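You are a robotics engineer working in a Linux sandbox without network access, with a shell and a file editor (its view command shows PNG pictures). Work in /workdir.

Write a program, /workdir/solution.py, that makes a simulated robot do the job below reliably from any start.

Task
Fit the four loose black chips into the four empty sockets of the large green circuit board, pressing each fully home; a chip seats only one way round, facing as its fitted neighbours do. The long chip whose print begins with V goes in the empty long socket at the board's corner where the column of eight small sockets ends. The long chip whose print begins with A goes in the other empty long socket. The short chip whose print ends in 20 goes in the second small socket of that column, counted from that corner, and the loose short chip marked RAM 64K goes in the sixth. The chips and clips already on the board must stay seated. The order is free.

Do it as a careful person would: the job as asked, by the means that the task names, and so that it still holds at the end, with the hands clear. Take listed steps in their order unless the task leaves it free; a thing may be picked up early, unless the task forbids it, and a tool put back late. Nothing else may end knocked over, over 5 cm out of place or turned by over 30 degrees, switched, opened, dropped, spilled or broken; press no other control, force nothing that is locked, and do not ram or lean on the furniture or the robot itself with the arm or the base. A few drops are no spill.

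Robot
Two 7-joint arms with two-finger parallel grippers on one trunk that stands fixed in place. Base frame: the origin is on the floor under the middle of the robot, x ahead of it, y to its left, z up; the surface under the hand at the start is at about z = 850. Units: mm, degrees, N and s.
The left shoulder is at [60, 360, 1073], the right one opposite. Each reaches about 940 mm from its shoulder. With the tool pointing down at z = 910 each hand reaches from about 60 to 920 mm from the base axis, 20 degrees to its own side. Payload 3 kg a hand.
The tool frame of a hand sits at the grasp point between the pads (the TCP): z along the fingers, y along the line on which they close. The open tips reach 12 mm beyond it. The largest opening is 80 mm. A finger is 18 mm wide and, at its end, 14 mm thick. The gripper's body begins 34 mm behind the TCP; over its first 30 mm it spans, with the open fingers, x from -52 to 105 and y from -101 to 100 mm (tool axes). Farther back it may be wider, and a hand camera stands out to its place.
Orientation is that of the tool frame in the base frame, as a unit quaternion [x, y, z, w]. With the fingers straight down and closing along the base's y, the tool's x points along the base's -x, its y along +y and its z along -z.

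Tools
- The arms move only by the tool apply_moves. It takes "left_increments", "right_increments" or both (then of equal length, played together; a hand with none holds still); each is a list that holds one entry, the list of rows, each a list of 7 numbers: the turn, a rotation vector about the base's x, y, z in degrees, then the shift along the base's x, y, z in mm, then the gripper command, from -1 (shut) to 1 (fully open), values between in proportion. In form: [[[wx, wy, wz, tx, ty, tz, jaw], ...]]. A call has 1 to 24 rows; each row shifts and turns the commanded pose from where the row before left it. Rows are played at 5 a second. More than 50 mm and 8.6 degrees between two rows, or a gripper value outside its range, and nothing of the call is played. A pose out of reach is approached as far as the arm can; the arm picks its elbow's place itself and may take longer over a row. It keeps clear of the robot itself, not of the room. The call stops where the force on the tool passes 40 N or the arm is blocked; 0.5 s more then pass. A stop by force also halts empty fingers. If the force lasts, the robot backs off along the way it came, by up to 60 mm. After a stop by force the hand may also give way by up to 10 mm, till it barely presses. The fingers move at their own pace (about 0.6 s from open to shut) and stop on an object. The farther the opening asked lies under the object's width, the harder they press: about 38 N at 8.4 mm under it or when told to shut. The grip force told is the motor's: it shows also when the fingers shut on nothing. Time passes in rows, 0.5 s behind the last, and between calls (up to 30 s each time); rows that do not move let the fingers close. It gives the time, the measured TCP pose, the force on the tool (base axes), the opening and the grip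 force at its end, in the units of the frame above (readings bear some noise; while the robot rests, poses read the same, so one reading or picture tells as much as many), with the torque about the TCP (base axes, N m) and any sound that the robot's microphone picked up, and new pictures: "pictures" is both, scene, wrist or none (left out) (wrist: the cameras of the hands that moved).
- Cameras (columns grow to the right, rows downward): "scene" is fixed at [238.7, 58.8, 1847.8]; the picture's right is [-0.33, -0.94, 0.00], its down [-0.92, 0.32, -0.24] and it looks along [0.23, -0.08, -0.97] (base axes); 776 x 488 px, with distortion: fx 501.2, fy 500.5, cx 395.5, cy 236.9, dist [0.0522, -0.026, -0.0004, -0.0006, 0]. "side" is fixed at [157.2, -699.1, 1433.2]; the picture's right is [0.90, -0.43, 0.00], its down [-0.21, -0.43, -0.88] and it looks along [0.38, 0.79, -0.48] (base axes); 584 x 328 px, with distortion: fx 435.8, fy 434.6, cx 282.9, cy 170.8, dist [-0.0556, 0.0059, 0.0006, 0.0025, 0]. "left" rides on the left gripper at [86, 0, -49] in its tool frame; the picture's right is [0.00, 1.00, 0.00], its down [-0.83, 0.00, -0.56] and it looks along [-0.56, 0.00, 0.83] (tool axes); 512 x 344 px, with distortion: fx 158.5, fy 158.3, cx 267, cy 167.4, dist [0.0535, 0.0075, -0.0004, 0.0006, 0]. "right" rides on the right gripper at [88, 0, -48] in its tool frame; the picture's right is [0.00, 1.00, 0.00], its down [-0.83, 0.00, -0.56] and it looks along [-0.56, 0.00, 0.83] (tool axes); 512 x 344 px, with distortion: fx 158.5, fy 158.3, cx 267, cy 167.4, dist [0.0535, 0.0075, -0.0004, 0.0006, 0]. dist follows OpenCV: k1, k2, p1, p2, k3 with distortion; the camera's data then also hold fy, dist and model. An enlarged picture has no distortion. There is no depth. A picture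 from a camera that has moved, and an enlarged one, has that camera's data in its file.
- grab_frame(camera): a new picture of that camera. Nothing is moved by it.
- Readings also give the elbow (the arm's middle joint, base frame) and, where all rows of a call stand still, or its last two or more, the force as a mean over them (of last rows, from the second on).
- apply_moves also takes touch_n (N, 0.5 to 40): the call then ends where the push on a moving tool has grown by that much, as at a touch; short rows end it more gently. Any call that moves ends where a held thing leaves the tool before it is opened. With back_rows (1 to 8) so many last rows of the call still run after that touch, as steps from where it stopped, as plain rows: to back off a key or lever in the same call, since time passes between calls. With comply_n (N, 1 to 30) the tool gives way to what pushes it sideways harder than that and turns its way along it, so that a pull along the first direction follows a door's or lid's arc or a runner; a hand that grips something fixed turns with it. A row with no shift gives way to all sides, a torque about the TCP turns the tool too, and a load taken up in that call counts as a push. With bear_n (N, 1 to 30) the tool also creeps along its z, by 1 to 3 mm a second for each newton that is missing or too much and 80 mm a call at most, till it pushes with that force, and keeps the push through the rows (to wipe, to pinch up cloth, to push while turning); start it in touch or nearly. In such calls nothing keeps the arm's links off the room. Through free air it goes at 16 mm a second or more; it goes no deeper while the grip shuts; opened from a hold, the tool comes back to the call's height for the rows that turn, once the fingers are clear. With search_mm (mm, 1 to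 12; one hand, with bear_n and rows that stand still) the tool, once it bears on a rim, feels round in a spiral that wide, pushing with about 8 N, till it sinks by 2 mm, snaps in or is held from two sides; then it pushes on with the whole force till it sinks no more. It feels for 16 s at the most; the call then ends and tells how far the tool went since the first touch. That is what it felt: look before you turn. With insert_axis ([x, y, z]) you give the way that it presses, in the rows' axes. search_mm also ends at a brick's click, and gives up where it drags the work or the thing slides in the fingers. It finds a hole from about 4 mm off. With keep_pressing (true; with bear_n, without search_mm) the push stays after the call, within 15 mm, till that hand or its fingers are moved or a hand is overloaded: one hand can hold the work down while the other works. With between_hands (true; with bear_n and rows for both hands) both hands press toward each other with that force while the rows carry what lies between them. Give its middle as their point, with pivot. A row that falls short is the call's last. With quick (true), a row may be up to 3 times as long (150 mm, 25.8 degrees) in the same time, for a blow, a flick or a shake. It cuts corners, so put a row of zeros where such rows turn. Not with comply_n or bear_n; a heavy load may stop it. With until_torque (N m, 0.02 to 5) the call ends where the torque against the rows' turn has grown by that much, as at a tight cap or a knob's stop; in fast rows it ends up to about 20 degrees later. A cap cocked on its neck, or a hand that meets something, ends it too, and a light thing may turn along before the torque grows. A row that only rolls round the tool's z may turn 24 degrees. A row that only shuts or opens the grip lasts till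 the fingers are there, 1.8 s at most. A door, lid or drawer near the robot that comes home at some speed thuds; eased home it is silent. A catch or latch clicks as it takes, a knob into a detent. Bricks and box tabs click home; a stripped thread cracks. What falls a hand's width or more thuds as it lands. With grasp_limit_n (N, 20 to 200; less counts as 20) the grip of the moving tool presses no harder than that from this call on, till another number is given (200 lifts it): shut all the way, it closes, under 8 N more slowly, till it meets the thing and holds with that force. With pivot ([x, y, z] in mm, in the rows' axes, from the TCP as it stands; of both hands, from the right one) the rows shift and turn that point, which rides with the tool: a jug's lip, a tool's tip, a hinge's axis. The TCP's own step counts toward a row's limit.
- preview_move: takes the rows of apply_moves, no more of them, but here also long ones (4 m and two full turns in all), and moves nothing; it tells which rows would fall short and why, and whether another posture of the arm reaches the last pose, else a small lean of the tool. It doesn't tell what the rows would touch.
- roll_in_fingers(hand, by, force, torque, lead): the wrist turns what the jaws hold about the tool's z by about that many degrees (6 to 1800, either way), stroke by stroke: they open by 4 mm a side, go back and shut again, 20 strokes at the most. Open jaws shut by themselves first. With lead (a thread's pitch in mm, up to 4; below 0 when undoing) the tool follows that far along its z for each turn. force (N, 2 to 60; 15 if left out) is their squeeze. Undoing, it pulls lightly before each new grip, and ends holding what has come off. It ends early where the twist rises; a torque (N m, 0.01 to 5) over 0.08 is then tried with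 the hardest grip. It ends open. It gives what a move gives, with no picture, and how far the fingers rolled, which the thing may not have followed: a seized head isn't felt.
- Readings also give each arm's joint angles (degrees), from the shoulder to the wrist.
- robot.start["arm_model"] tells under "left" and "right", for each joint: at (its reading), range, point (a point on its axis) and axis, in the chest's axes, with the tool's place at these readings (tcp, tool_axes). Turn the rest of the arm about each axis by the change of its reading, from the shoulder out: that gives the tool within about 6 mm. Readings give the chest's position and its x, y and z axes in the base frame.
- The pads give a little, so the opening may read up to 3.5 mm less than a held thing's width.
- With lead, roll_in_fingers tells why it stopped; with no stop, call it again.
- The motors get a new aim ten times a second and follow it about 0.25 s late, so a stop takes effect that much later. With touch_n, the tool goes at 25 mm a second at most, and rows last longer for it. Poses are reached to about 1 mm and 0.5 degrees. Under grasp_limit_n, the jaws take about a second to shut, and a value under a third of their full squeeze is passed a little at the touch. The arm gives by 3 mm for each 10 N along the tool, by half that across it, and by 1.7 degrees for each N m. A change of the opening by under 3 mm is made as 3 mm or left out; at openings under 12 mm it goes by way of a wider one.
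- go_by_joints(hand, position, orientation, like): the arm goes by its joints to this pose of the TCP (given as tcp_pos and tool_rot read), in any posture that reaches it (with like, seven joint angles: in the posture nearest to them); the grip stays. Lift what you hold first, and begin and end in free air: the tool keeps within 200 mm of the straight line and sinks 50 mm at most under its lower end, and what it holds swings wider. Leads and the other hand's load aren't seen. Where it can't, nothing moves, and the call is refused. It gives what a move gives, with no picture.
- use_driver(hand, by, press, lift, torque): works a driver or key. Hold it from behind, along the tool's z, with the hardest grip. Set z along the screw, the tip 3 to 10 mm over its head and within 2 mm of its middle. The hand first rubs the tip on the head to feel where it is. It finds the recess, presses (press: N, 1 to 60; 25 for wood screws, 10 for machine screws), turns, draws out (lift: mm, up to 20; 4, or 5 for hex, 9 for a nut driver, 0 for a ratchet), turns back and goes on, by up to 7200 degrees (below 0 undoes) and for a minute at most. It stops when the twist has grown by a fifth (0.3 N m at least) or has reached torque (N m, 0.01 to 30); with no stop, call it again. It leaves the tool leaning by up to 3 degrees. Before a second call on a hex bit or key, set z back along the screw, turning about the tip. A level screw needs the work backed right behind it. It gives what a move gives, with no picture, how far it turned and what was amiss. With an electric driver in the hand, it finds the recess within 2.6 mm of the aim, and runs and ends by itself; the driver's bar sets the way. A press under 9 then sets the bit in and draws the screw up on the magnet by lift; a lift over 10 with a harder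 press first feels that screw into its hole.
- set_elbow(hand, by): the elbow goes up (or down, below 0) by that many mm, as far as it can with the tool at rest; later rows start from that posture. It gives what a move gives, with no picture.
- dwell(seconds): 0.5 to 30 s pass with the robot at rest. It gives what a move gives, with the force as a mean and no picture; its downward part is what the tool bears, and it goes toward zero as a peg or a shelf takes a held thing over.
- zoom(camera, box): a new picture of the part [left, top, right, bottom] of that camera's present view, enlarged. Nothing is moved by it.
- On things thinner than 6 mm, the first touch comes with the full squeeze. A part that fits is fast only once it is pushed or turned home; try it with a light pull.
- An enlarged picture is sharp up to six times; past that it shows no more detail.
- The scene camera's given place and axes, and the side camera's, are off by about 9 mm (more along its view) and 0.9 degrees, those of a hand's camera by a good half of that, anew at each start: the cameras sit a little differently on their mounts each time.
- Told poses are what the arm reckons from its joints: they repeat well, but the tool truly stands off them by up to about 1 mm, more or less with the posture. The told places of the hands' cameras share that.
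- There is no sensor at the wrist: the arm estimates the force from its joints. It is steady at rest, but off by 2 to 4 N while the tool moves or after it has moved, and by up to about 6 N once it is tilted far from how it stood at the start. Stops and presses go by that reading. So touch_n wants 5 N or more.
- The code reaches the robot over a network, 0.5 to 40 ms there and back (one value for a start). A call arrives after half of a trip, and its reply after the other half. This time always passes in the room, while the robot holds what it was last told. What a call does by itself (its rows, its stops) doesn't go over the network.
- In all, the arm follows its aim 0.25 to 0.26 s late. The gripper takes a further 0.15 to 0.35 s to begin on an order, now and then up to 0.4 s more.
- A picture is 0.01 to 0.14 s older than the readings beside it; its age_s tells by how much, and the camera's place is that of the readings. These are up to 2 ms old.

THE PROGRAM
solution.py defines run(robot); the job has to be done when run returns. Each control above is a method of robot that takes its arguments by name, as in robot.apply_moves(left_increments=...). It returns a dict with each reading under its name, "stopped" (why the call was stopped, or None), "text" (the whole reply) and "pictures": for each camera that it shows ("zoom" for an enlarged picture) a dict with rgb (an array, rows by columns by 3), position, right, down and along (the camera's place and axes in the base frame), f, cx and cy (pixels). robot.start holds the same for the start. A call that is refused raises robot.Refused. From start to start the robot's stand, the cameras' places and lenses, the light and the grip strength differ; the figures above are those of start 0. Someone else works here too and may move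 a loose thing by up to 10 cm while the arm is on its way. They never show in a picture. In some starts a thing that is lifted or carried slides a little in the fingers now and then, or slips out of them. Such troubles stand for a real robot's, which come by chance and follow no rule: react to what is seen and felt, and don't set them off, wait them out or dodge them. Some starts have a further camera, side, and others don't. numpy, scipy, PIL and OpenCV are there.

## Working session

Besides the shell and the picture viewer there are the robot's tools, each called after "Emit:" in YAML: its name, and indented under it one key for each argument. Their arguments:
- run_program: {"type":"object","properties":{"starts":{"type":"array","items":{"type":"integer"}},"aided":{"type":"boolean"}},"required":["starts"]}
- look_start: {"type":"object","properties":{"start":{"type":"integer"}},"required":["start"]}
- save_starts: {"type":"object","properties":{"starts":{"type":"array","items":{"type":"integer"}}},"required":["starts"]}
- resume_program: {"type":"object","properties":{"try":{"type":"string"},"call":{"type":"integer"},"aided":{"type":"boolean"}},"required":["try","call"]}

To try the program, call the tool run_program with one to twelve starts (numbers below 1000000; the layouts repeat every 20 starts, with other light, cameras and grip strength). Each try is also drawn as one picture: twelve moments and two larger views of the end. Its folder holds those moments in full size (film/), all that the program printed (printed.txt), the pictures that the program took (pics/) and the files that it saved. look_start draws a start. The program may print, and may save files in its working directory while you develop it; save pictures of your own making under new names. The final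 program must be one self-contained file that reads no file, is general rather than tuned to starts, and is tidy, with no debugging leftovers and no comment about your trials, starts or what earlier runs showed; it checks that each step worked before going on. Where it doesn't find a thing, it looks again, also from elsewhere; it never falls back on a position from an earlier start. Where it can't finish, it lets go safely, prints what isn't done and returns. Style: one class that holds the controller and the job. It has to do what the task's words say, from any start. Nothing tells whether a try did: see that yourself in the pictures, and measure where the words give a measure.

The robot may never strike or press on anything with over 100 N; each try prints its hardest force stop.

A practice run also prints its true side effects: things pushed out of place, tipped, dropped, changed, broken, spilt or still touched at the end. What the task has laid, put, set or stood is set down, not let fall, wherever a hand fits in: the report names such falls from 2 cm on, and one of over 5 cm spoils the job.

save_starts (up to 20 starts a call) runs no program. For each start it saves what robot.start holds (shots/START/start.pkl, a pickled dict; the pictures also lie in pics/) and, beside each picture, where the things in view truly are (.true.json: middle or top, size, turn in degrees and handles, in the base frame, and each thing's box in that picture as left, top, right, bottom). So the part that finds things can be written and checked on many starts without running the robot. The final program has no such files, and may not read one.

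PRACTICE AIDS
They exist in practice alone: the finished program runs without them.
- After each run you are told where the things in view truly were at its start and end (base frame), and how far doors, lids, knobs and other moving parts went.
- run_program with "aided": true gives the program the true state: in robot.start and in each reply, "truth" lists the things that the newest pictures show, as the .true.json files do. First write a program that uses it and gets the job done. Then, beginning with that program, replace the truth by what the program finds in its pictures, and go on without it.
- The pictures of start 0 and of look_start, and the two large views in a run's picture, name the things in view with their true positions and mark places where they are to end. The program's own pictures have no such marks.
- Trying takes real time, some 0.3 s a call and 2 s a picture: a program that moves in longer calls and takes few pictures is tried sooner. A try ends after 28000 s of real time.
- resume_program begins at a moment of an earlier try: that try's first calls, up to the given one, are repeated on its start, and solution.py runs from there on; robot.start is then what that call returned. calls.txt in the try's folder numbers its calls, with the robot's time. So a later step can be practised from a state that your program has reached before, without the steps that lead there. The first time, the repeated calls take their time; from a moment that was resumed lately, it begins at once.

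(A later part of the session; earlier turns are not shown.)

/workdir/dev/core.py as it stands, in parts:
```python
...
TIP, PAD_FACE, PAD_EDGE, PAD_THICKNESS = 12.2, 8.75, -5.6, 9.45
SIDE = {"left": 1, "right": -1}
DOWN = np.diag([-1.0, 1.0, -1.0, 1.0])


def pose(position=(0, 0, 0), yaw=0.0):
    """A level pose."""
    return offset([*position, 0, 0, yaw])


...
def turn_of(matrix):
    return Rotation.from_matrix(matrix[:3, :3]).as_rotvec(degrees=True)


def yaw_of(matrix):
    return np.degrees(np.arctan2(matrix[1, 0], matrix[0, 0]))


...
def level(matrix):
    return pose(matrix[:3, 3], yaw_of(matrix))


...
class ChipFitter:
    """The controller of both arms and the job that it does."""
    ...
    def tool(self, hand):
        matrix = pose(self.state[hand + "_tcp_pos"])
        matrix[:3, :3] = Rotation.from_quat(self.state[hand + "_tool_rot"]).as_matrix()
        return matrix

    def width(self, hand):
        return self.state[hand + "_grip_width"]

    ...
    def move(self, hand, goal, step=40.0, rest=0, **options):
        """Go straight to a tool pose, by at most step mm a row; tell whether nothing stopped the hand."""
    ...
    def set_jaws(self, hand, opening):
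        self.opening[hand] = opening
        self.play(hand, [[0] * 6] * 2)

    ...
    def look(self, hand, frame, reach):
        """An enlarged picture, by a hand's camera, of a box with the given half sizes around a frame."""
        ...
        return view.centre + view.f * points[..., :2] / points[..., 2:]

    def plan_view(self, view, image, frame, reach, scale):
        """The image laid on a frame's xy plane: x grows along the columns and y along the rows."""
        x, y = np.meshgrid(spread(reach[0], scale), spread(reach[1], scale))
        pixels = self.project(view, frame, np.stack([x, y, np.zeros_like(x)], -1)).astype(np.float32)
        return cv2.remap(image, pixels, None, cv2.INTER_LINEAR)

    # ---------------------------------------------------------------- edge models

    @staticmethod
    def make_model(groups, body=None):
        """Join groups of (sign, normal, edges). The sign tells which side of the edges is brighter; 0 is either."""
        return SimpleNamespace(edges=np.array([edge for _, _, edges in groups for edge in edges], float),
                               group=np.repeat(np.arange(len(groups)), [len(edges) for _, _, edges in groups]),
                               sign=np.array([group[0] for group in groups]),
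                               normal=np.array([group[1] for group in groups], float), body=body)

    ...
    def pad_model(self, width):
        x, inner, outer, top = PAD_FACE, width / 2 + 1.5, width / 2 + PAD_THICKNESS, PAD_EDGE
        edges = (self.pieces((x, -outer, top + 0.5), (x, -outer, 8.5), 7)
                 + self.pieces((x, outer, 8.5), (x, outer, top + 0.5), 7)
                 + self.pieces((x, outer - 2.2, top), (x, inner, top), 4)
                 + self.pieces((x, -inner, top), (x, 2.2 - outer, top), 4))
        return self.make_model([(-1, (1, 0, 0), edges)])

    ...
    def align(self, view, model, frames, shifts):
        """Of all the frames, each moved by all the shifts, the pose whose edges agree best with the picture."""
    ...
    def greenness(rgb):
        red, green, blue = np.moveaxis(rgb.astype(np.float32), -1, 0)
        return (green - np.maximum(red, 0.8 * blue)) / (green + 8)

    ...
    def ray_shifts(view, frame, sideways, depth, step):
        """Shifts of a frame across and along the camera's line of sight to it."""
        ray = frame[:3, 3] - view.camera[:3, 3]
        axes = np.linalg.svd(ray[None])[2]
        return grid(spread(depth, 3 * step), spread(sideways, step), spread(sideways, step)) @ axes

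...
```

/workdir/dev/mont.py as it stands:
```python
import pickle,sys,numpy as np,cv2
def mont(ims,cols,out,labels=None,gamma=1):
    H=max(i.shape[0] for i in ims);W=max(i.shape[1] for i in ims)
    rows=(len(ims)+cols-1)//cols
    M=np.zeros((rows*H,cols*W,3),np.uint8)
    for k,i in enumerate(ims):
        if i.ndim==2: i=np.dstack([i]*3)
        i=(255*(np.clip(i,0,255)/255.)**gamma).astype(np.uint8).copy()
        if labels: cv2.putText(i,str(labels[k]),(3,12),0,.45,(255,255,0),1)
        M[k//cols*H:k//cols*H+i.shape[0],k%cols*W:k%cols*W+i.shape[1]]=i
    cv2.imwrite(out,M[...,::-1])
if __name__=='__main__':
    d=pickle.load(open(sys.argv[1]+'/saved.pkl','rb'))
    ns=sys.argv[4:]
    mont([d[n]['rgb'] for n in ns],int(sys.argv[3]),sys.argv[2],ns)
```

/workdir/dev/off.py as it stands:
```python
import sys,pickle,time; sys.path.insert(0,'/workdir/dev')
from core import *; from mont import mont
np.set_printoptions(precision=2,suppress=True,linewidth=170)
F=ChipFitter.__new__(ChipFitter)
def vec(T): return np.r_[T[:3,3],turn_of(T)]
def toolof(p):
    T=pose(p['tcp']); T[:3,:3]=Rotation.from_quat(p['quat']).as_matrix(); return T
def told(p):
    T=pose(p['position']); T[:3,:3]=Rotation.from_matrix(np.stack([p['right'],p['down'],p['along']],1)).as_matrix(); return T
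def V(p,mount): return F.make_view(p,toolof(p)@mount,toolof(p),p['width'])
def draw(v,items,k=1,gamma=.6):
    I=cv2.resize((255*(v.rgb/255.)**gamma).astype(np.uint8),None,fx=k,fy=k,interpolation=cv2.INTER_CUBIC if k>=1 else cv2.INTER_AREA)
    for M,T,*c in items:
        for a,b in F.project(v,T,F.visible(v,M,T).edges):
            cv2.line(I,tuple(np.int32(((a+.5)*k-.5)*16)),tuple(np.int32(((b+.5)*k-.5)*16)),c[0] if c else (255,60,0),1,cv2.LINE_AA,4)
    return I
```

View /workdir/start0/pics/000_scene.png

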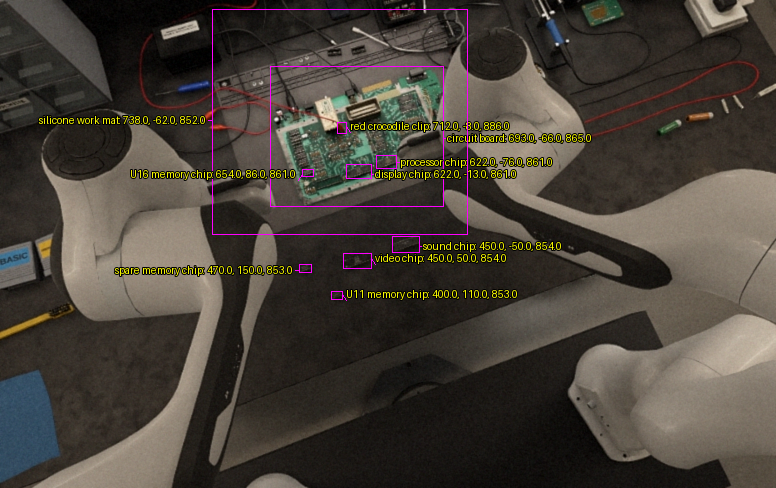

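```bash
cd /workdir && cat dev/vis.py | head -150; ls /tmp/*.py; python -c "
import json
for t in json.load(open('shots/0/pics/000_scene.true.json')): print(t)
" | cut -c1-260
```

```text
import numpy as np, cv2, pickle
from scipy.spatial.transform import Rotation as Rot
from scipy.optimize import least_squares
PITCH=2.54
def pose(p=(0,0,0),yaw=0.):
    T=np.eye(4); T[:3,:3]=Rot.from_euler('z',yaw,degrees=True).as_matrix(); T[:3,3]=p; return T
def nudge(v):
    T=np.eye(4); T[:3,:3]=Rot.from_rotvec(v[3:6],degrees=True).as_matrix(); T[:3,3]=v[:3]; return T
def vec(T): return np.r_[T[:3,3],Rot.from_matrix(T[:3,:3]).as_rotvec(degrees=True)]
def app(T,X): return np.asarray(X)@T[:3,:3].T+T[:3,3]
inv=np.linalg.inv
def samp(I,uv):
    s=uv.shape[:-1]; from scipy.ndimage import map_coordinates
    return map_coordinates(I,[uv[...,1].ravel(),uv[...,0].ravel()],order=1,mode='nearest').reshape(s)
class View:
    def __init__(s,p):
        s.rgb=p['rgb']; s.g=s.rgb.astype(np.float32).mean(2); s.f=p['f']; s.c=np.array([p['cx'],p['cy']])
        s.told=np.eye(4); s.told[:3,:3]=Rot.from_matrix(np.stack([p['right'],p['down'],p['along']],1)).as_matrix(); s.told[:3,3]=p['position']
        if 'tcp' in p:
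            s.tool=np.eye(4); s.tool[:3,:3]=Rot.from_quat(p['quat']).as_matrix(); s.tool[:3,3]=p['tcp']; s.width=p['width']
        s.s=cv2.GaussianBlur(s.g,(0,0),1.0)
    def px(s,X): return s.c+s.f*X[...,:2]/X[...,2:]
def profiles(v,T,E,offs):
    a,b=v.px(app(T,E[:,0])),v.px(app(T,E[:,1]))
    d=b-a; n=np.stack([-d[:,1],d[:,0]],1)/np.linalg.norm(d,axis=1)[:,None]
    pts=a[:,None]+d[:,None]*np.linspace(.15,.85,7)[None,:,None]
    q=pts[:,:,None]+n[:,None,None]*offs[None,None,:,None]
    hi=samp(v.s,q+.7*n[:,None,None]).mean(1); lo=samp(v.s,q-.7*n[:,None,None]).mean(1)
    return (a+b)/2,n,hi,lo,np.linalg.norm(d,axis=1)
def score(v,T,E,K,sign):
    m,n,hi,lo,ln=profiles(v,T,E,np.zeros(1))
    r=np.tanh(8*(hi-lo)/(hi+lo+10))[:,0]*np.sqrt(ln)
    s=np.bincount(K,r,len(sign)); return np.where(sign==0,abs(s),sign*s).sum()/np.sqrt(ln).sum()
def measure(v,T,E,K,sign,reach):
    offs=np.arange(-reach,reach+.01,.25)
    m,n,hi,lo,ln=profiles(v,T,E,offs); g=hi-lo
    mid=np.exp(-.5*(offs/(reach*.6))**2)
    s=np.bincount(K,(np.tanh(8*g/(hi+lo+10))*mid).sum(1),len(sign)); sg=np.where(sign==0,np.sign(s),sign)[K]
    g=g*sg[:,None]; k=g.argmax(1); ok=(k>0)&(k<len(offs)-1); i=np.arange(len(k))
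    pk=g[i,k]; wgt=np.clip(g-.7*pk[:,None],0,None)*(abs(offs[None]-offs[k][:,None])<2)
    o=(wgt*offs).sum(1)/(wgt.sum(1)+1e-9)
    H,W=v.g.shape; ok&=(m>3).all(1)&(m[:,0]<W-4)&(m[:,1]<H-4)
    w=ok*np.clip(pk/4,0,1)*np.sqrt(np.clip(ln/10,0,2))
    return m+n*o[:,None],n,w
def resid(v,T,E,obs):
    q,n,w=obs; m=(v.px(app(T,E[:,0]))+v.px(app(T,E[:,1])))/2
    return ((m-q)*n).sum(1)*w
def refine(v,T0,M,sig,reaches=(5,3,2.5,2.5)):
    E,K,sign=M; x=np.zeros(6); sig=np.array(sig,float)
    for r in reaches:
        obs=measure(v,T0@nudge(x),E,K,sign,r)
        x=least_squares(lambda x:np.r_[resid(v,T0@nudge(x),E,obs)/.4,x/sig],x,loss='soft_l1').x
    T=T0@nudge(x); r=resid(v,T,E,obs); w=obs[2]
    return T,np.mean((w>.3)&(abs(r)<.8*w)),np.sqrt((r**2).sum()/(w**2).sum())
def draw(v,T,E,k=2,gamma=.6):
    I=cv2.resize((255*(v.rgb/255.)**gamma).astype(np.uint8),None,fx=k,fy=k,interpolation=cv2.INTER_CUBIC)
    for a,b in zip(v.px(app(T,E[:,0])),v.px(app(T,E[:,1]))):
        cv2.line(I,tuple(np.int32(((a+.5)*k-.5)*16)),tuple(np.int32(((b+.5)*k-.5)*16)),(255,60,0),1,cv2.LINE_AA,4)
    return I
def build(groups):
    E=[];K=[];S=[]
    for k,(sg,segs) in enumerate(groups):
        S.append(sg)
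        for a,b in segs:
            a,b=np.array(a,float),np.array(b,float); E.append([a,b]); K.append(k)
    return np.array(E),np.array(K),np.array(S)
def cut(a,b,n):
    P=np.linspace(a,b,n+1); return list(zip(P[:-1],P[1:]))
def rect(x,y,a,b,z):
    P=[(x-a,y-b,z),(x-a,y+b,z),(x+a,y+b,z),(x+a,y-b,z)]; return [(P[i],P[(i+1)%4]) for i in range(4)]
def socket_model(n,S,a=.65,b=.65,pitch=PITCH):
    return build([(1,[e for x in (np.arange(n)-(n-1)/2)*pitch for y in(-S/2,S/2) for e in rect(x,y,a,b,0)])])
def search(v,T0,M,grid):
    sc=[score(v,T0@nudge(g),*M) for g in grid]; k=int(np.argmax(sc)); return T0@nudge(grid[k]),sc[k]
def ortho(v,T,hx,hy,res,img=None):
    X,Y=np.meshgrid(np.arange(-round(hx/res),round(hx/res)+1)*res,-np.arange(-round(hy/res),round(hy/res)+1)*res)
    uv=v.px(app(T,np.stack([X,Y,0*X],-1))).astype(np.float32)
    return cv2.remap(v.g if img is None else img,uv[...,0],uv[...,1],cv2.INTER_LINEAR,borderMode=cv2.BORDER_REPLICATE)
def match_rows(v,T,n,S,rng=8,res=.15):
    hx,hy=n*PITCH/2+2.5,S/2+1.2
    X,Y=np.meshgrid(np.arange(-round(hx/res),round(hx/res)+1)*res,np.arange(-round(hy/res),round(hy/res)+1)*res)
    t=((abs(abs(Y)-S/2)<.6)&(abs(X)<n*PITCH/2))*-np.cos(2*np.pi*X/PITCH)
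    I=np.log(ortho(v,T,hx+rng,hy+rng,res)+8)
    r=cv2.matchTemplate(I,t.astype(np.float32),cv2.TM_CCOEFF); _,m,_,(j,i)=cv2.minMaxLoc(r)
    return T@pose(((j-(r.shape[1]-1)/2)*res,-(i-(r.shape[0]-1)/2)*res,0)),m
def finger_model(w,y0=8.6,y1=8.6,z0=-5.6,z1=8.5,x=8.75):
    g=[]
    g.append((1,cut((x,-w/2-y0,z0+.5),(x,-w/2-y1,z1),7)))
    g.append((1,cut((x,w/2+y1,z1),(x,w/2+y0,z0+.5),7)))
    g.append((1,cut((x,w/2+6.8,z0),(x,w/2+.8,z0),3)+cut((x,-w/2-.8,z0),(x,-w/2-6.8,z0),3)))
    E,K,S=build(g); return E,K,-S
def shift_search(v,T,M,depths,rng):
    """best image shift for each depth"""
    E,K,sign=M; best=(-1,None)
    L=np.log(cv2.GaussianBlur(v.g,(0,0),1.6)+8); G=[np.tanh(cv2.Sobel(L,-1,1,0)*1.5),np.tanh(cv2.Sobel(L,-1,0,1)*1.5)]
    G=np.dstack([np.pad(g,rng) for g in G])
    c=app(T,E.reshape(-1,3).mean(0))
    for d in depths:
        U=T.copy(); U[:3,3]+=c/np.linalg.norm(c)*d
        a,b=v.px(app(U,E[:,0])),v.px(app(U,E[:,1])); t=np.zeros((*v.g.shape,2),np.float32)
        n=np.stack([a[:,1]-b[:,1],b[:,0]-a[:,0]],1); n*=(sign[K]/np.linalg.norm(n,axis=1))[:,None]
        for s in np.linspace(.1,.9,5):
            q=np.round(a+s*(b-a)).astype(int); ok=(q>=0).all(1)&(q<v.g.shape[::-1]).all(1); t[q[ok,1],q[ok,0]]+=n[ok]
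        _,m,_,ij=cv2.minMaxLoc(cv2.matchTemplate(G,t,cv2.TM_CCORR)); m/=5*len(E)
        U[:2,3]+=(np.array(ij)-rng)/v.f*app(U,E.reshape(-1,3).mean(0))[2]
        if m>best[0]: best=(m,U)
    return best[1],best[0]
def chip_model(n,g):
    Lt,Wt,Po,Zs,Zw,H,Zb,a,b=g; xs=(np.arange(n)-(n-1)/2)*PITCH; G=[];F=[]
    for s in(1,-1):
        r=lambda L:[((s*p[0],s*p[1],p[2]),(s*q[0],s*q[1],q[2])) for p,q in L]
        def add(sg,nrm,L): G.append((sg,r(L))); F.append((s*nrm[0],s*nrm[1],nrm[2]))
        add(1,(0,0,1),[e for x in xs for e in(((x-a,Po-.7,-Zs),(x-a,Po,-Zs)),((x+a,Po,-Zs),(x+a,Po-.7,-Zs)))])
        add(0,(0,0,1),[((x-a,Po,-Zs),(x+a,Po,-Zs)) for x in xs])
        add(1,(0,1,0),[e for x in xs for e in(((x-a,Po,-Zs),(x-a,Po,-Zs-1.)),((x+a,Po,-Zs-1.),(x+a,Po,-Zs)))])
        add(0,(0,1,0),[e for x in xs for e in(((x-b,Po,-Zw-.2),(x-b,Po,-H)),((x+b,Po,-H),(x+b,Po,-Zw-.2)),((x-b,Po,-H),(x+b,Po,-H)))])
        add(0,(0,0,1),cut((-Lt+1,Wt,0),(Lt-1,Wt,0),n))
        add(0,(0,0,1),cut((Lt,Wt-.2,0),(Lt,-Wt+.2,0),n//2))
        add(0,(1,0,0),cut((Lt,Wt-.2,-Zb),(Lt,-Wt+.2,-Zb),n//2))
    return build(G)+(np.array(F,float),)
def blocked(P,c,lo,hi):
    d=c-P; d=np.where(abs(d)<1e-9,1e-9,d); t0=(np.array(lo)-P)/d; t1=(np.array(hi)-P)/d
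    return np.maximum(np.minimum(t0,t1).max(-1),0)<np.maximum(t0,t1).min(-1)
def visible(M,T,g,tool=None,w=0):
    E,K,S,F=M; c=inv(T)[:3,3]; m=E.mean(1); d=c-m; d/=np.linalg.norm(d,axis=1)[:,None]
    ok=((d*F[K]).sum(1)>.35)&~blocked(m,c,(-g[0]+.05,-g[1]+.05,-g[6]),(g[0]-.05,g[1]-.05,-.02))
    if tool is not None:
        P=app(inv(tool)@T,m); c=inv(tool)[:3,3]
        ok&=~blocked(P,c,(-9,w/2-.2,-30),(9,w/2+14,12.3))&~blocked(P,c,(-9,-w/2-14,-30),(9,-w/2+.2,12.3))
    return ok
/tmp/c.py
/tmp/f.py
/tmp/g.py
/tmp/h.py
/tmp/k.py
/tmp/ls.py
/tmp/o.py
/tmp/s.py
/tmp/t.py
/tmp/w.py
time_s
things
```

```bash
cd /workdir && grep -l "cal.pkl" /tmp/*.py; cat $(grep -l "cal.pkl','wb'" /tmp/*.py); python dev/mont.py runs/005_start0 view/a.png 4 V_sock S_sock U_sock A_sock V_sock2 S_sock2 U_sock2 A_sock2 V_hover S_hover U_hover A_hover
```

```text
/tmp/g.py
/tmp/h.py
/tmp/o.py
import sys; sys.path.insert(0,'dev')
from vis import *; from mont import mont
from scipy.sparse import lil_matrix
np.set_printoptions(precision=2,suppress=True,linewidth=160)
G={8:np.array([9.6,3.05,3.97,1.56,3.9,6.8,3.5,.78,.27]),20:np.array([25.73,6.7,7.73,1.75,4.,7.2,3.8,.78,.27])}
D=[pickle.load(open(f'runs/005_start{s}/saved.pkl','rb')) for s in range(6)]
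OFF=[(0,0),(-50,-50),(0,-50)]*2; CAL={}
for s,d in enumerate(D):
    for h in('left','right'):
        v=View(d['V_held' if h=='left' else 'A_held']); M=finger_model(v.width,9.45,9.45); T0=inv(v.told)@v.tool
        T,m=shift_search(v,T0,M,np.arange(-16,17,1.),130)
        T,q,r=refine(v,T,M,[9,9,9,.01,.01,.3],(8,5,3,2.5)); CAL[s,h]=T; print(vec(inv(T0)@T),q)
pickle.dump(CAL,open('/tmp/cal.pkl','wb'))
ims=[]
for N,L in((8,[('S',(470,150)),('U',(400,110))]),(20,[('V',(450,50)),('A',(450,-50))])):
  for it in range(3):
    g=G[N]; O=[]; M=chip_model(N,g)
    for s,d in enumerate(D):
        for n,C in L:
            for k in('top','at'):
                v=View(d[n+'_'+k]); X=CAL[s,'right' if n=='A' else 'left']
                T0=X@inv(v.tool)@pose((C[0]+OFF[s][0],C[1]+OFF[s][1],850+g[5]),90)
                ok=visible(M,T0,g,X,v.width); m=(M[0][ok],M[1][ok],M[2])
                a=np.arange(-2.5,2.6,.25)
                T,sc=search(v,T0,m,np.array([(x,y,0,0,0,0) for x in a for y in a]))
                T,q,r=refine(v,T,m,[1,1,1,.3,.3,.5],(4,3,2.5)); O.append((v,T0,ok,measure(v,T,*m,2.5),vec(inv(T0)@T),k))
                if it==2 and s==1 and n in'SA': ims.append(draw(v,T,m[0],1))
    def f(x):
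        E=chip_model(N,g+x[:9])[0]
        return np.concatenate([np.r_[resid(v,T0@nudge(x[9+6*j:15+6*j]),E[ok],obs)/.5,(x[9+6*j:15+6*j]-[0,0,x[5]*(N==8),0,0,0])/(np.array([.4,.4,.4,.3,.3,.3])*(1 if k=='at' else 2))] for j,(v,T0,ok,obs,_,k) in enumerate(O)]+[x[:9]])
    x0=np.r_[np.zeros(9),np.concatenate([o[4] for o in O])]; J=lil_matrix((len(f(x0)),len(x0))); J[:,:9]=1; i=0
    for j,o in enumerate(O): J[i:i+o[2].sum()+6,9+6*j:15+6*j]=1; i+=o[2].sum()+6
    r=least_squares(f,x0,loss='soft_l1',jac_sparsity=J,max_nfev=30); G[N]=g+r.x[:9]; print(N,G[N],np.std(r.fun))
  P=r.x[9:].reshape(-1,2,6); print('top',P[:,0].mean(0),P[:,0].std(0)); print('at ',P[:,1].mean(0),P[:,1].std(0))
  X0=np.eye(4); X0[:3,3]=[86,0,-49]
  Q=np.array([pose(yaw=-90)[:3,:3]@(o[0].told[:3,3]-app(o[0].tool,[86,0,-49])) for o in O]).reshape(-1,2,3)+P[...,:3]; print('camera frame',Q[2:].mean(0),Q[2:].std(0))
mont(ims,2,'view/a.png')
```

View /workdir/view/a.png

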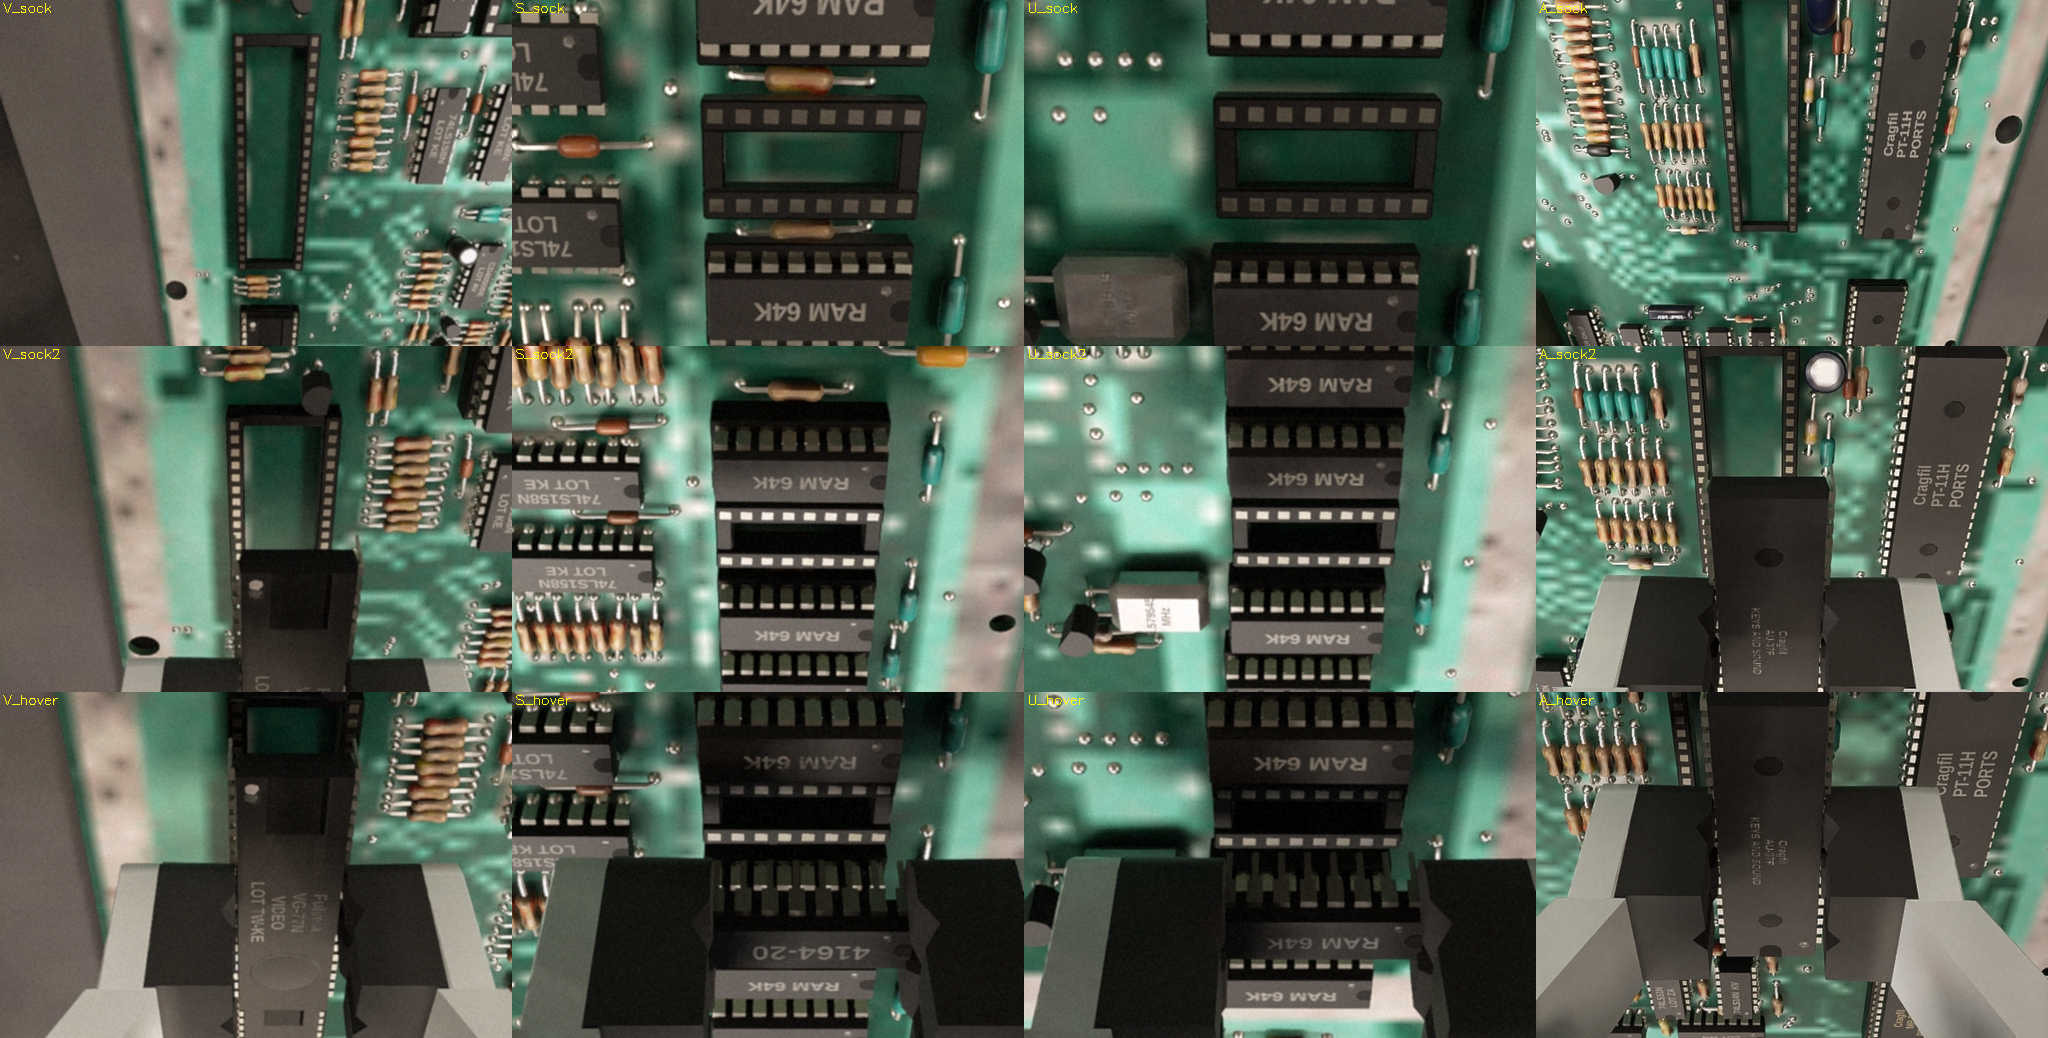

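```bash
cd /workdir && python - <<'E'
s=open('dev/core.py').read()
s=s.replace('''DOWN = np.diag([-1.0, 1.0, -1.0, 1.0])
''','''DOWN = np.diag([-1.0, 1.0, -1.0, 1.0])

# Rough heights of the bench and of the sockets, and a height at which a hand passes over everything.
BENCH, BOARD, CLEAR = 850.0, 861.0, 960.0
''')
s=s.replace('''    # ---------------------------------------------------------------- edge models
''','''    def scan(self, hand, middle, reach):
        """A sharp picture of a wide level area, joined from enlarged ones, as if the camera looked straight down."""
        half, scale = np.array([45, 66]), 0.3
        counts = np.ceil(np.array(reach) / half).astype(int)
        xs, ys = ((2 * np.arange(count) + 1 - count) * size for count, size in zip(counts, half))

        def tile(x, y):
            frame = pose(middle + np.array([x, y, 0]))
            view = self.look(hand, frame, (*half + 1, 0))
            return self.plan_view(view, view.rgb, frame, half, scale)[:-1, :-1]

        rgb = np.vstack([np.hstack([tile(x, y) for x in xs]) for y in ys])[::-1].copy()
        eye = (self.tool(hand) @ self.mount[hand])[:3, 3]
        column, row = ((eye - middle)[:2] + counts * half) / scale
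        picture = {"rgb": rgb, "f": (eye - middle)[2] / scale, "cx": column, "cy": len(rgb) - 1 - row}
        return self.make_view(picture, pose(eye, 180) @ DOWN, self.tool(hand), self.width(hand))

    # ---------------------------------------------------------------- edge models
''')
s+='''
    # ---------------------------------------------------------------- survey

    def park(self, hand):
        self.travel(hand, pose((450, SIDE[hand] * 420, 1100)) @ DOWN)

    def travel(self, hand, goal, height=CLEAR, rest=0):
        """Go to a tool pose by a way that keeps to at least the given height."""
        for end in (self.aim[hand], goal):
            if end[2, 3] < height - 1:
                self.move(hand, pose((0, 0, height - end[2, 3])) @ end)
        return self.move(hand, goal, rest=rest)

    def calibrate(self, hand):
        """Correct the camera's place on the hand by where it sees the finger pads."""
        self.set_jaws(hand, 20)
        for doubt, step in ((18, 0.4), (1, 0.2)):
            view = self.look(hand, self.tool(hand) @ pose((PAD_FACE, 0, 0)), (0, 24 + doubt, 10))
            model = self.pad_model(view.width)
            pads = self.align(view, model, [view.tool], self.ray_shifts(view, view.tool, doubt, doubt, step))
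            pads, quality = self.refine(view, model, pads, np.array([9, 9, 9, 0.3, 0.01, 0.3]))
            self.mount[hand] = inv(pads) @ view.camera
        return quality > 0.6

    def find_board(self):
        """The outline of the largest green thing that the scene camera shows: its frame and its corners."""
        picture = self.robot.grab_frame(camera="scene")["pictures"]["scene"]
        green = (self.greenness(cv2.GaussianBlur(picture["rgb"], (0, 0), 1.5)) > 0.12).astype(np.uint8)
        green = cv2.morphologyEx(green, cv2.MORPH_CLOSE, np.ones((9, 9)))
        patches = cv2.findContours(green, cv2.RETR_EXTERNAL, cv2.CHAIN_APPROX_NONE)[0]
        if not patches:
            return None
        flat = (max(patches, key=cv2.contourArea)[:, 0] - (picture["cx"], picture["cy"])) / picture["f"]
        rays = flat @ np.array([picture["right"], picture["down"]]) + picture["along"]
        points = picture["position"] + rays * (BOARD - picture["position"][2]) / rays[:, 2:]
        return points
'''
open('dev/core.py','w').write(s)
E
cat > dev/log.py <<'E'


# ======== dev only ========
import pickle, time, traceback
np.set_printoptions(precision=2, suppress=True, linewidth=200)
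def vec(T): return np.r_[T[:3,3],turn_of(T)]
def lv(T): return np.r_[T[:3,3],turn_of(inv(level(T))@T)[:2],yaw_of(T)]
class Logged(ChipFitter):
    def __init__(s,robot):
        super().__init__(robot); s.views=[]; s.out=open('log.txt','w'); s.truth={}; s.t0=time.time()
    def log(s,*a): print(f"[{s.state['clock']:.0f}|{time.time()-s.t0:.0f}|v{len(s.views)-1}]",*a,file=s.out,flush=True)
    def make_view(s,*a):
        v=ChipFitter.make_view(*a); s.views.append(v); return v
    def scan(s,*a):
        n=len(s.views); v=super().scan(*a); s.views[n:]=[v]; s.log('scan',a); return v
    def play(s,hand,steps,**o):
        r=super().play(hand,steps,**o); st=s.state
        snd=[l for l in st['text'].split('\n') if 'sound' in l.lower() or 'click' in l.lower() or 'thud' in l.lower()]
        s.log(' play',hand,len(steps),o or '',lv(s.tool(hand)@DOWN),'F',st.get(hand+'_mean force',st[hand+'_contact_force']),'w',s.width(hand),(st['stopped'] or '')[:70],*snd); return r
    def refine(s,view,model,frame,play):
        T,q=super().refine(view,model,frame,play); s.log('  refine',len(model.edges),lv(T),f'q{q:.2f}'); return T,q
    def dump(s):
        pickle.dump([dict(rgb=v.rgb,f=v.f,cx=v.centre[0],cy=v.centre[1],camera=v.camera,tool=v.tool,width=v.width) for v in s.views],open('views.pkl','wb'))
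E
cat > dev/x1.py <<'E'
def run(robot):
    s=Logged(robot)
    try:
        for h in SIDE:
            s.park(h); m=s.mount[h].copy(); ok=s.calibrate(h); s.log('cal',h,ok,s.mount[h][:3,3],vec(s.mount[h]@inv(m)))
        P=s.find_board(); lo,hi=P.min(0),P.max(0); mid=(lo+hi)/2; s.log('board',lo,hi,cv2.minAreaRect(P[:,:2].astype(np.float32)))
        h='right'; s.opening[h]=80
        s.travel(h,pose(mid+[30,0,240])@DOWN,rest=2); s.scan(h,mid,(hi-lo)[:2]/2+20)
        mid=np.array([430,0,856.])
        s.travel(h,pose(mid+[0,0,260])@DOWN,rest=2); s.scan(h,mid,(135,250))
    finally: s.dump()
E
cat >> dev/off.py <<'E'
import glob
def load(run,start=None):
    d=glob.glob(f'/workdir/runs/{run:03d}_start{"*" if start is None else start}')[0]
    return [F.make_view(p,p['camera'],p['tool'],p['width']) for p in pickle.load(open(d+'/views.pkl','rb'))]
def lv(T): return np.r_[T[:3,3],turn_of(inv(level(T))@T)[:2],yaw_of(T)]
E
cat dev/core.py dev/log.py dev/x1.py > solution.py; python -c "import solution"
```

```text
(no output)
```

Emit:
run_program:
  starts: [0,1,2]
  aided: true

```text
start 0: the program ran to its end; ended at 14 s after 35 calls; force stops 0; side effects: none; picture: runs/006_start0/film.png
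truly, at the start (base frame, mm): circuit board middle [693.0, -66.0, 865.0], turned -90.0 degrees; sound chip middle [450.0, -50.0, 854.0], turned -90.0 degrees; processor chip middle [622.0, -76.0, 861.0], turned -90.0 degrees; display chip middle [622.0, -13.0, 861.0], turned -90.0 degrees; test key middle [592.0, 280.0, 878.0], slid to -0.0 (shut 0.0, open 2.0); video chip middle [450.0, 50.0, 854.0], turned -90.0 degrees; spare memory chip middle [470.0, 150.0, 853.0], turned -90.0 degrees; red crocodile clip middle [712.0, -8.0, 886.0], turned -90.0 degrees; memory chip tester middle [618.0, 310.0, 872.0], turned -90.0 degrees; block battery middle [670.0, 319.0, 888.0], turned -90.0 degrees; red banana plug middle [566.0, -395.0, 855.0], turned 63.0 degrees; U11 memory chip middle [400.0, 110.0, 853.0], turned -90.0 degrees; silicone work mat middle [738.0, -62.0, 852.0], turned -91.0 degrees; red test probe middle [534.0, -416.0, 856.0], turned -90.0 degrees; U16 memory chip middle [654.0, 86.0, 861.0], turned -90.0 degrees; black banana plug middle [638.0, -395.0, 855.0], turned 82.0 degrees
truly, at the end (base frame, mm): circuit board middle [693.0, -66.0, 865.0], turned -90.0 degrees; tester socket lever middle [585.0, 339.0, 901.0], turned to 0.0 degrees (shut 0.0, open 85.0); windowed chip middle [553.0, 428.0, 859.0], turned -92.0 degrees; sound chip middle [450.0, -50.0, 854.0], turned -90.0 degrees; video chip middle [450.0, 50.0, 854.0], turned -90.0 degrees; chip tray middle [572.0, 450.0, 854.0], turned -90.0 degrees; windowed chip middle [591.0, 428.0, 859.0], turned -87.0 degrees; U11 memory chip middle [400.0, 110.0, 853.0], turned -90.0 degrees; test key middle [592.0, 280.0, 878.0], slid to -0.0 (shut 0.0, open 2.0); spare memory chip middle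 [470.0, 150.0, 853.0], turned -90.0 degrees; memory chip tester middle [618.0, 310.0, 872.0], turned -90.0 degrees; block battery middle [652.0, 386.0, 858.0], turned -6.0 degrees; display chip middle [622.0, -13.0, 861.0], turned -90.0 degrees; block battery middle [670.0, 319.0, 888.0], turned -90.0 degrees; processor chip middle [622.0, -76.0, 861.0], turned -90.0 degrees; flux brush middle [542.0, 650.0, 860.0], turned -86.0 degrees
truly, parts that move: test key slides from 0 (shut) to 2 (open) mm: -0 at the start, -0 to -0 on the way, -0 at the end; tester socket lever turns from 0 (shut) to 85 (open) degrees: 0 at the start, 0 to 0 on the way, 0 at the end; eraser start key slides from 0 (shut) to 2 (open) mm: -0 at the start, -0 to -0 on the way, -0 at the end; eraser timer dial turns from 0 (shut) to 270 (open) degrees: 0 at the start, 0 to 0 on the way, 0 at the end; board power switch turns from 0 (shut) to 22 (open) degrees: -0 at the start, -0 to -0 on the way, -0 at the end; channel switch slides from 0 (shut) to 4 (open) mm: 0 at the start, 0 to 0 on the way, 0 at the end

start 1: the program ran to its end; ended at 13 s after 35 calls; force stops 0; side effects: none; picture: runs/006_start1/film.png
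truly, at the start (base frame, mm): circuit board middle [643.0, -116.0, 865.0], turned -90.0 degrees; tester socket lever middle [535.0, 290.0, 901.0], turned to 0.0 degrees (shut 0.0, open 85.0); test key middle [542.0, 230.0, 878.0], slid to -0.0 (shut 0.0, open 2.0); block battery middle [620.0, 270.0, 888.0], turned -90.0 degrees; memory chip tester middle [568.0, 260.0, 872.0], turned -90.0 degrees; spare memory chip middle [420.0, 100.0, 853.0], turned -90.0 degrees; colour trimmer middle [583.0, 45.0, 860.0], turned to 40.0 degrees (shut 0.0, open 240.0); block battery middle [602.0, 336.0, 858.0], turned -6.0 degrees; processor chip middle [572.0, -126.0, 861.0], turned -90.0 degrees; U16 memory chip middle [604.0, 36.0, 861.0], turned -90.0 degrees; eraser timer dial middle [674.0, 338.0, 884.0], turned to 0.0 degrees (shut 0.0, open 270.0); U14 memory chip middle [629.0, 36.0, 861.0], turned -90.0 degrees; windowed chip middle [541.0, 378.0, 859.0], turned -87.0 degrees; U13 memory chip middle [642.0, 36.0, 861.0], turned -90.0 degrees; windowed chip middle [503.0, 378.0, 859.0], turned -92.0 degrees; U12 memory chip middle [655.0, 36.0, 861.0], turned -90.0 degrees
truly, at the end (base frame, mm): circuit board middle [643.0, -116.0, 865.0], turned -90.0 degrees; windowed chip middle [503.0, 378.0, 859.0], turned -92.0 degrees; tester socket lever middle [535.0, 290.0, 901.0], turned to 0.0 degrees (shut 0.0, open 85.0); chip tray middle [522.0, 400.0, 854.0], turned -90.0 degrees; windowed chip middle [541.0, 378.0, 859.0], turned -87.0 degrees; video chip middle [400.0, 0.0, 854.0], turned -90.0 degrees; U11 memory chip middle [350.0, 60.0, 853.0], turned -90.0 degrees; spare memory chip middle [420.0, 100.0, 853.0], turned -90.0 degrees; sound chip middle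 [400.0, -100.0, 854.0], turned -90.0 degrees; flux brush middle [492.0, 600.0, 860.0], turned -86.0 degrees; block battery middle [602.0, 336.0, 858.0], turned -6.0 degrees; display chip middle [572.0, -63.0, 861.0], turned -90.0 degrees; colour trimmer middle [583.0, 45.0, 860.0], turned to 40.0 degrees (shut 0.0, open 240.0); eraser start key middle [682.0, 384.0, 909.0], slid to -0.0 (shut 0.0, open 2.0); cartridge middle [609.0, 523.0, 860.0], turned -85.0 degrees; test key middle [542.0, 230.0, 878.0], slid to -0.0 (shut 0.0, open 2.0)
truly, parts that move: tester socket lever turns from 0 (shut) to 85 (open) degrees: 0 at the start, 0 to 0 on the way, 0 at the end; test key slides from 0 (shut) to 2 (open) mm: -0 at the start, -0 to -0 on the way, -0 at the end; colour trimmer turns from 0 (shut) to 240 (open) degrees: 40 at the start, 40 to 40 on the way, 40 at the end; eraser timer dial turns from 0 (shut) to 270 (open) degrees: 0 at the start, 0 to 0 on the way, 0 at the end; eraser start key slides from 0 (shut) to 2 (open) mm: -0 at the start, -0 to -0 on the way, -0 at the end; channel switch slides from 0 (shut) to 4 (open) mm: 0 at the start, 0 to 0 on the way, 0 at the end

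start 2: the program ran to its end; ended at 15 s after 35 calls; force stops 0; side effects: none; picture: runs/006_start2/film.png
truly, at the start (base frame, mm): circuit board middle [693.0, -116.0, 865.0], turned -90.0 degrees; block battery middle [670.0, 269.0, 888.0], turned -90.0 degrees; tester socket lever middle [585.0, 289.0, 901.0], turned to 0.0 degrees (shut 0.0, open 85.0); test key middle [592.0, 230.0, 878.0], slid to -0.0 (shut 0.0, open 2.0); memory chip tester middle [618.0, 260.0, 872.0], turned -90.0 degrees; eraser timer dial middle [724.0, 338.0, 884.0], turned to 0.0 degrees (shut 0.0, open 270.0); eraser start key middle [732.0, 384.0, 909.0], slid to -0.0 (shut 0.0, open 2.0); block battery middle [652.0, 336.0, 858.0], turned -6.0 degrees; colour trimmer middle [633.0, 44.0, 860.0], turned to 40.0 degrees (shut 0.0, open 240.0); U16 memory chip middle [654.0, 36.0, 861.0], turned -90.0 degrees; U14 memory chip middle [679.0, 36.0, 861.0], turned -90.0 degrees; U13 memory chip middle [692.0, 36.0, 861.0], turned -90.0 degrees; processor chip middle [622.0, -126.0, 861.0], turned -90.0 degrees; U12 memory chip middle [705.0, 36.0, 861.0], turned -90.0 degrees; jumper clip middle [811.0, 178.0, 855.0], turned -90.0 degrees; U10 memory chip middle [732.0, 36.0, 861.0], turned -90.0 degrees
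truly, at the end (base frame, mm): circuit board middle [693.0, -116.0, 865.0], turned -90.0 degrees; video chip middle [450.0, 0.0, 854.0], turned -90.0 degrees; windowed chip middle [553.0, 378.0, 859.0], turned -92.0 degrees; U11 memory chip middle [400.0, 60.0, 853.0], turned -90.0 degrees; tester socket lever middle [585.0, 289.0, 901.0], turned to 0.0 degrees (shut 0.0, open 85.0); chip tray middle [572.0, 400.0, 854.0], turned -90.0 degrees; windowed chip middle [591.0, 378.0, 859.0], turned -87.0 degrees; sound chip middle [450.0, -100.0, 854.0], turned -90.0 degrees; spare memory chip middle [470.0, 100.0, 853.0], turned -90.0 degrees; flux brush middle [542.0, 600.0, 860.0], turned -86.0 degrees; test key middle [592.0, 230.0, 878.0], slid to -0.0 (shut 0.0, open 2.0); block battery middle [652.0, 336.0, 858.0], turned -6.0 degrees; display chip middle [622.0, -63.0, 861.0], turned -90.0 degrees; memory chip tester middle [618.0, 260.0, 872.0], turned -90.0 degrees; colour trimmer middle [633.0, 44.0, 860.0], turned to 40.0 degrees (shut 0.0, open 240.0); cartridge middle [659.0, 523.0, 860.0], turned -85.0 degrees
truly, parts that move: tester socket lever turns from 0 (shut) to 85 (open) degrees: 0 at the start, 0 to 0 on the way, 0 at the end; test key slides from 0 (shut) to 2 (open) mm: -0 at the start, -0 to -0 on the way, -0 at the end; eraser timer dial turns from 0 (shut) to 270 (open) degrees: 0 at the start, 0 to 0 on the way, 0 at the end; eraser start key slides from 0 (shut) to 2 (open) mm: -0 at the start, -0 to -0 on the way, -0 at the end; colour trimmer turns from 0 (shut) to 240 (open) degrees: 40 at the start, 40 to 40 on the way, 40 at the end; channel switch slides from 0 (shut) to 4 (open) mm: 0 at the start, 0 to 0 on the way, 0 at the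 end
```

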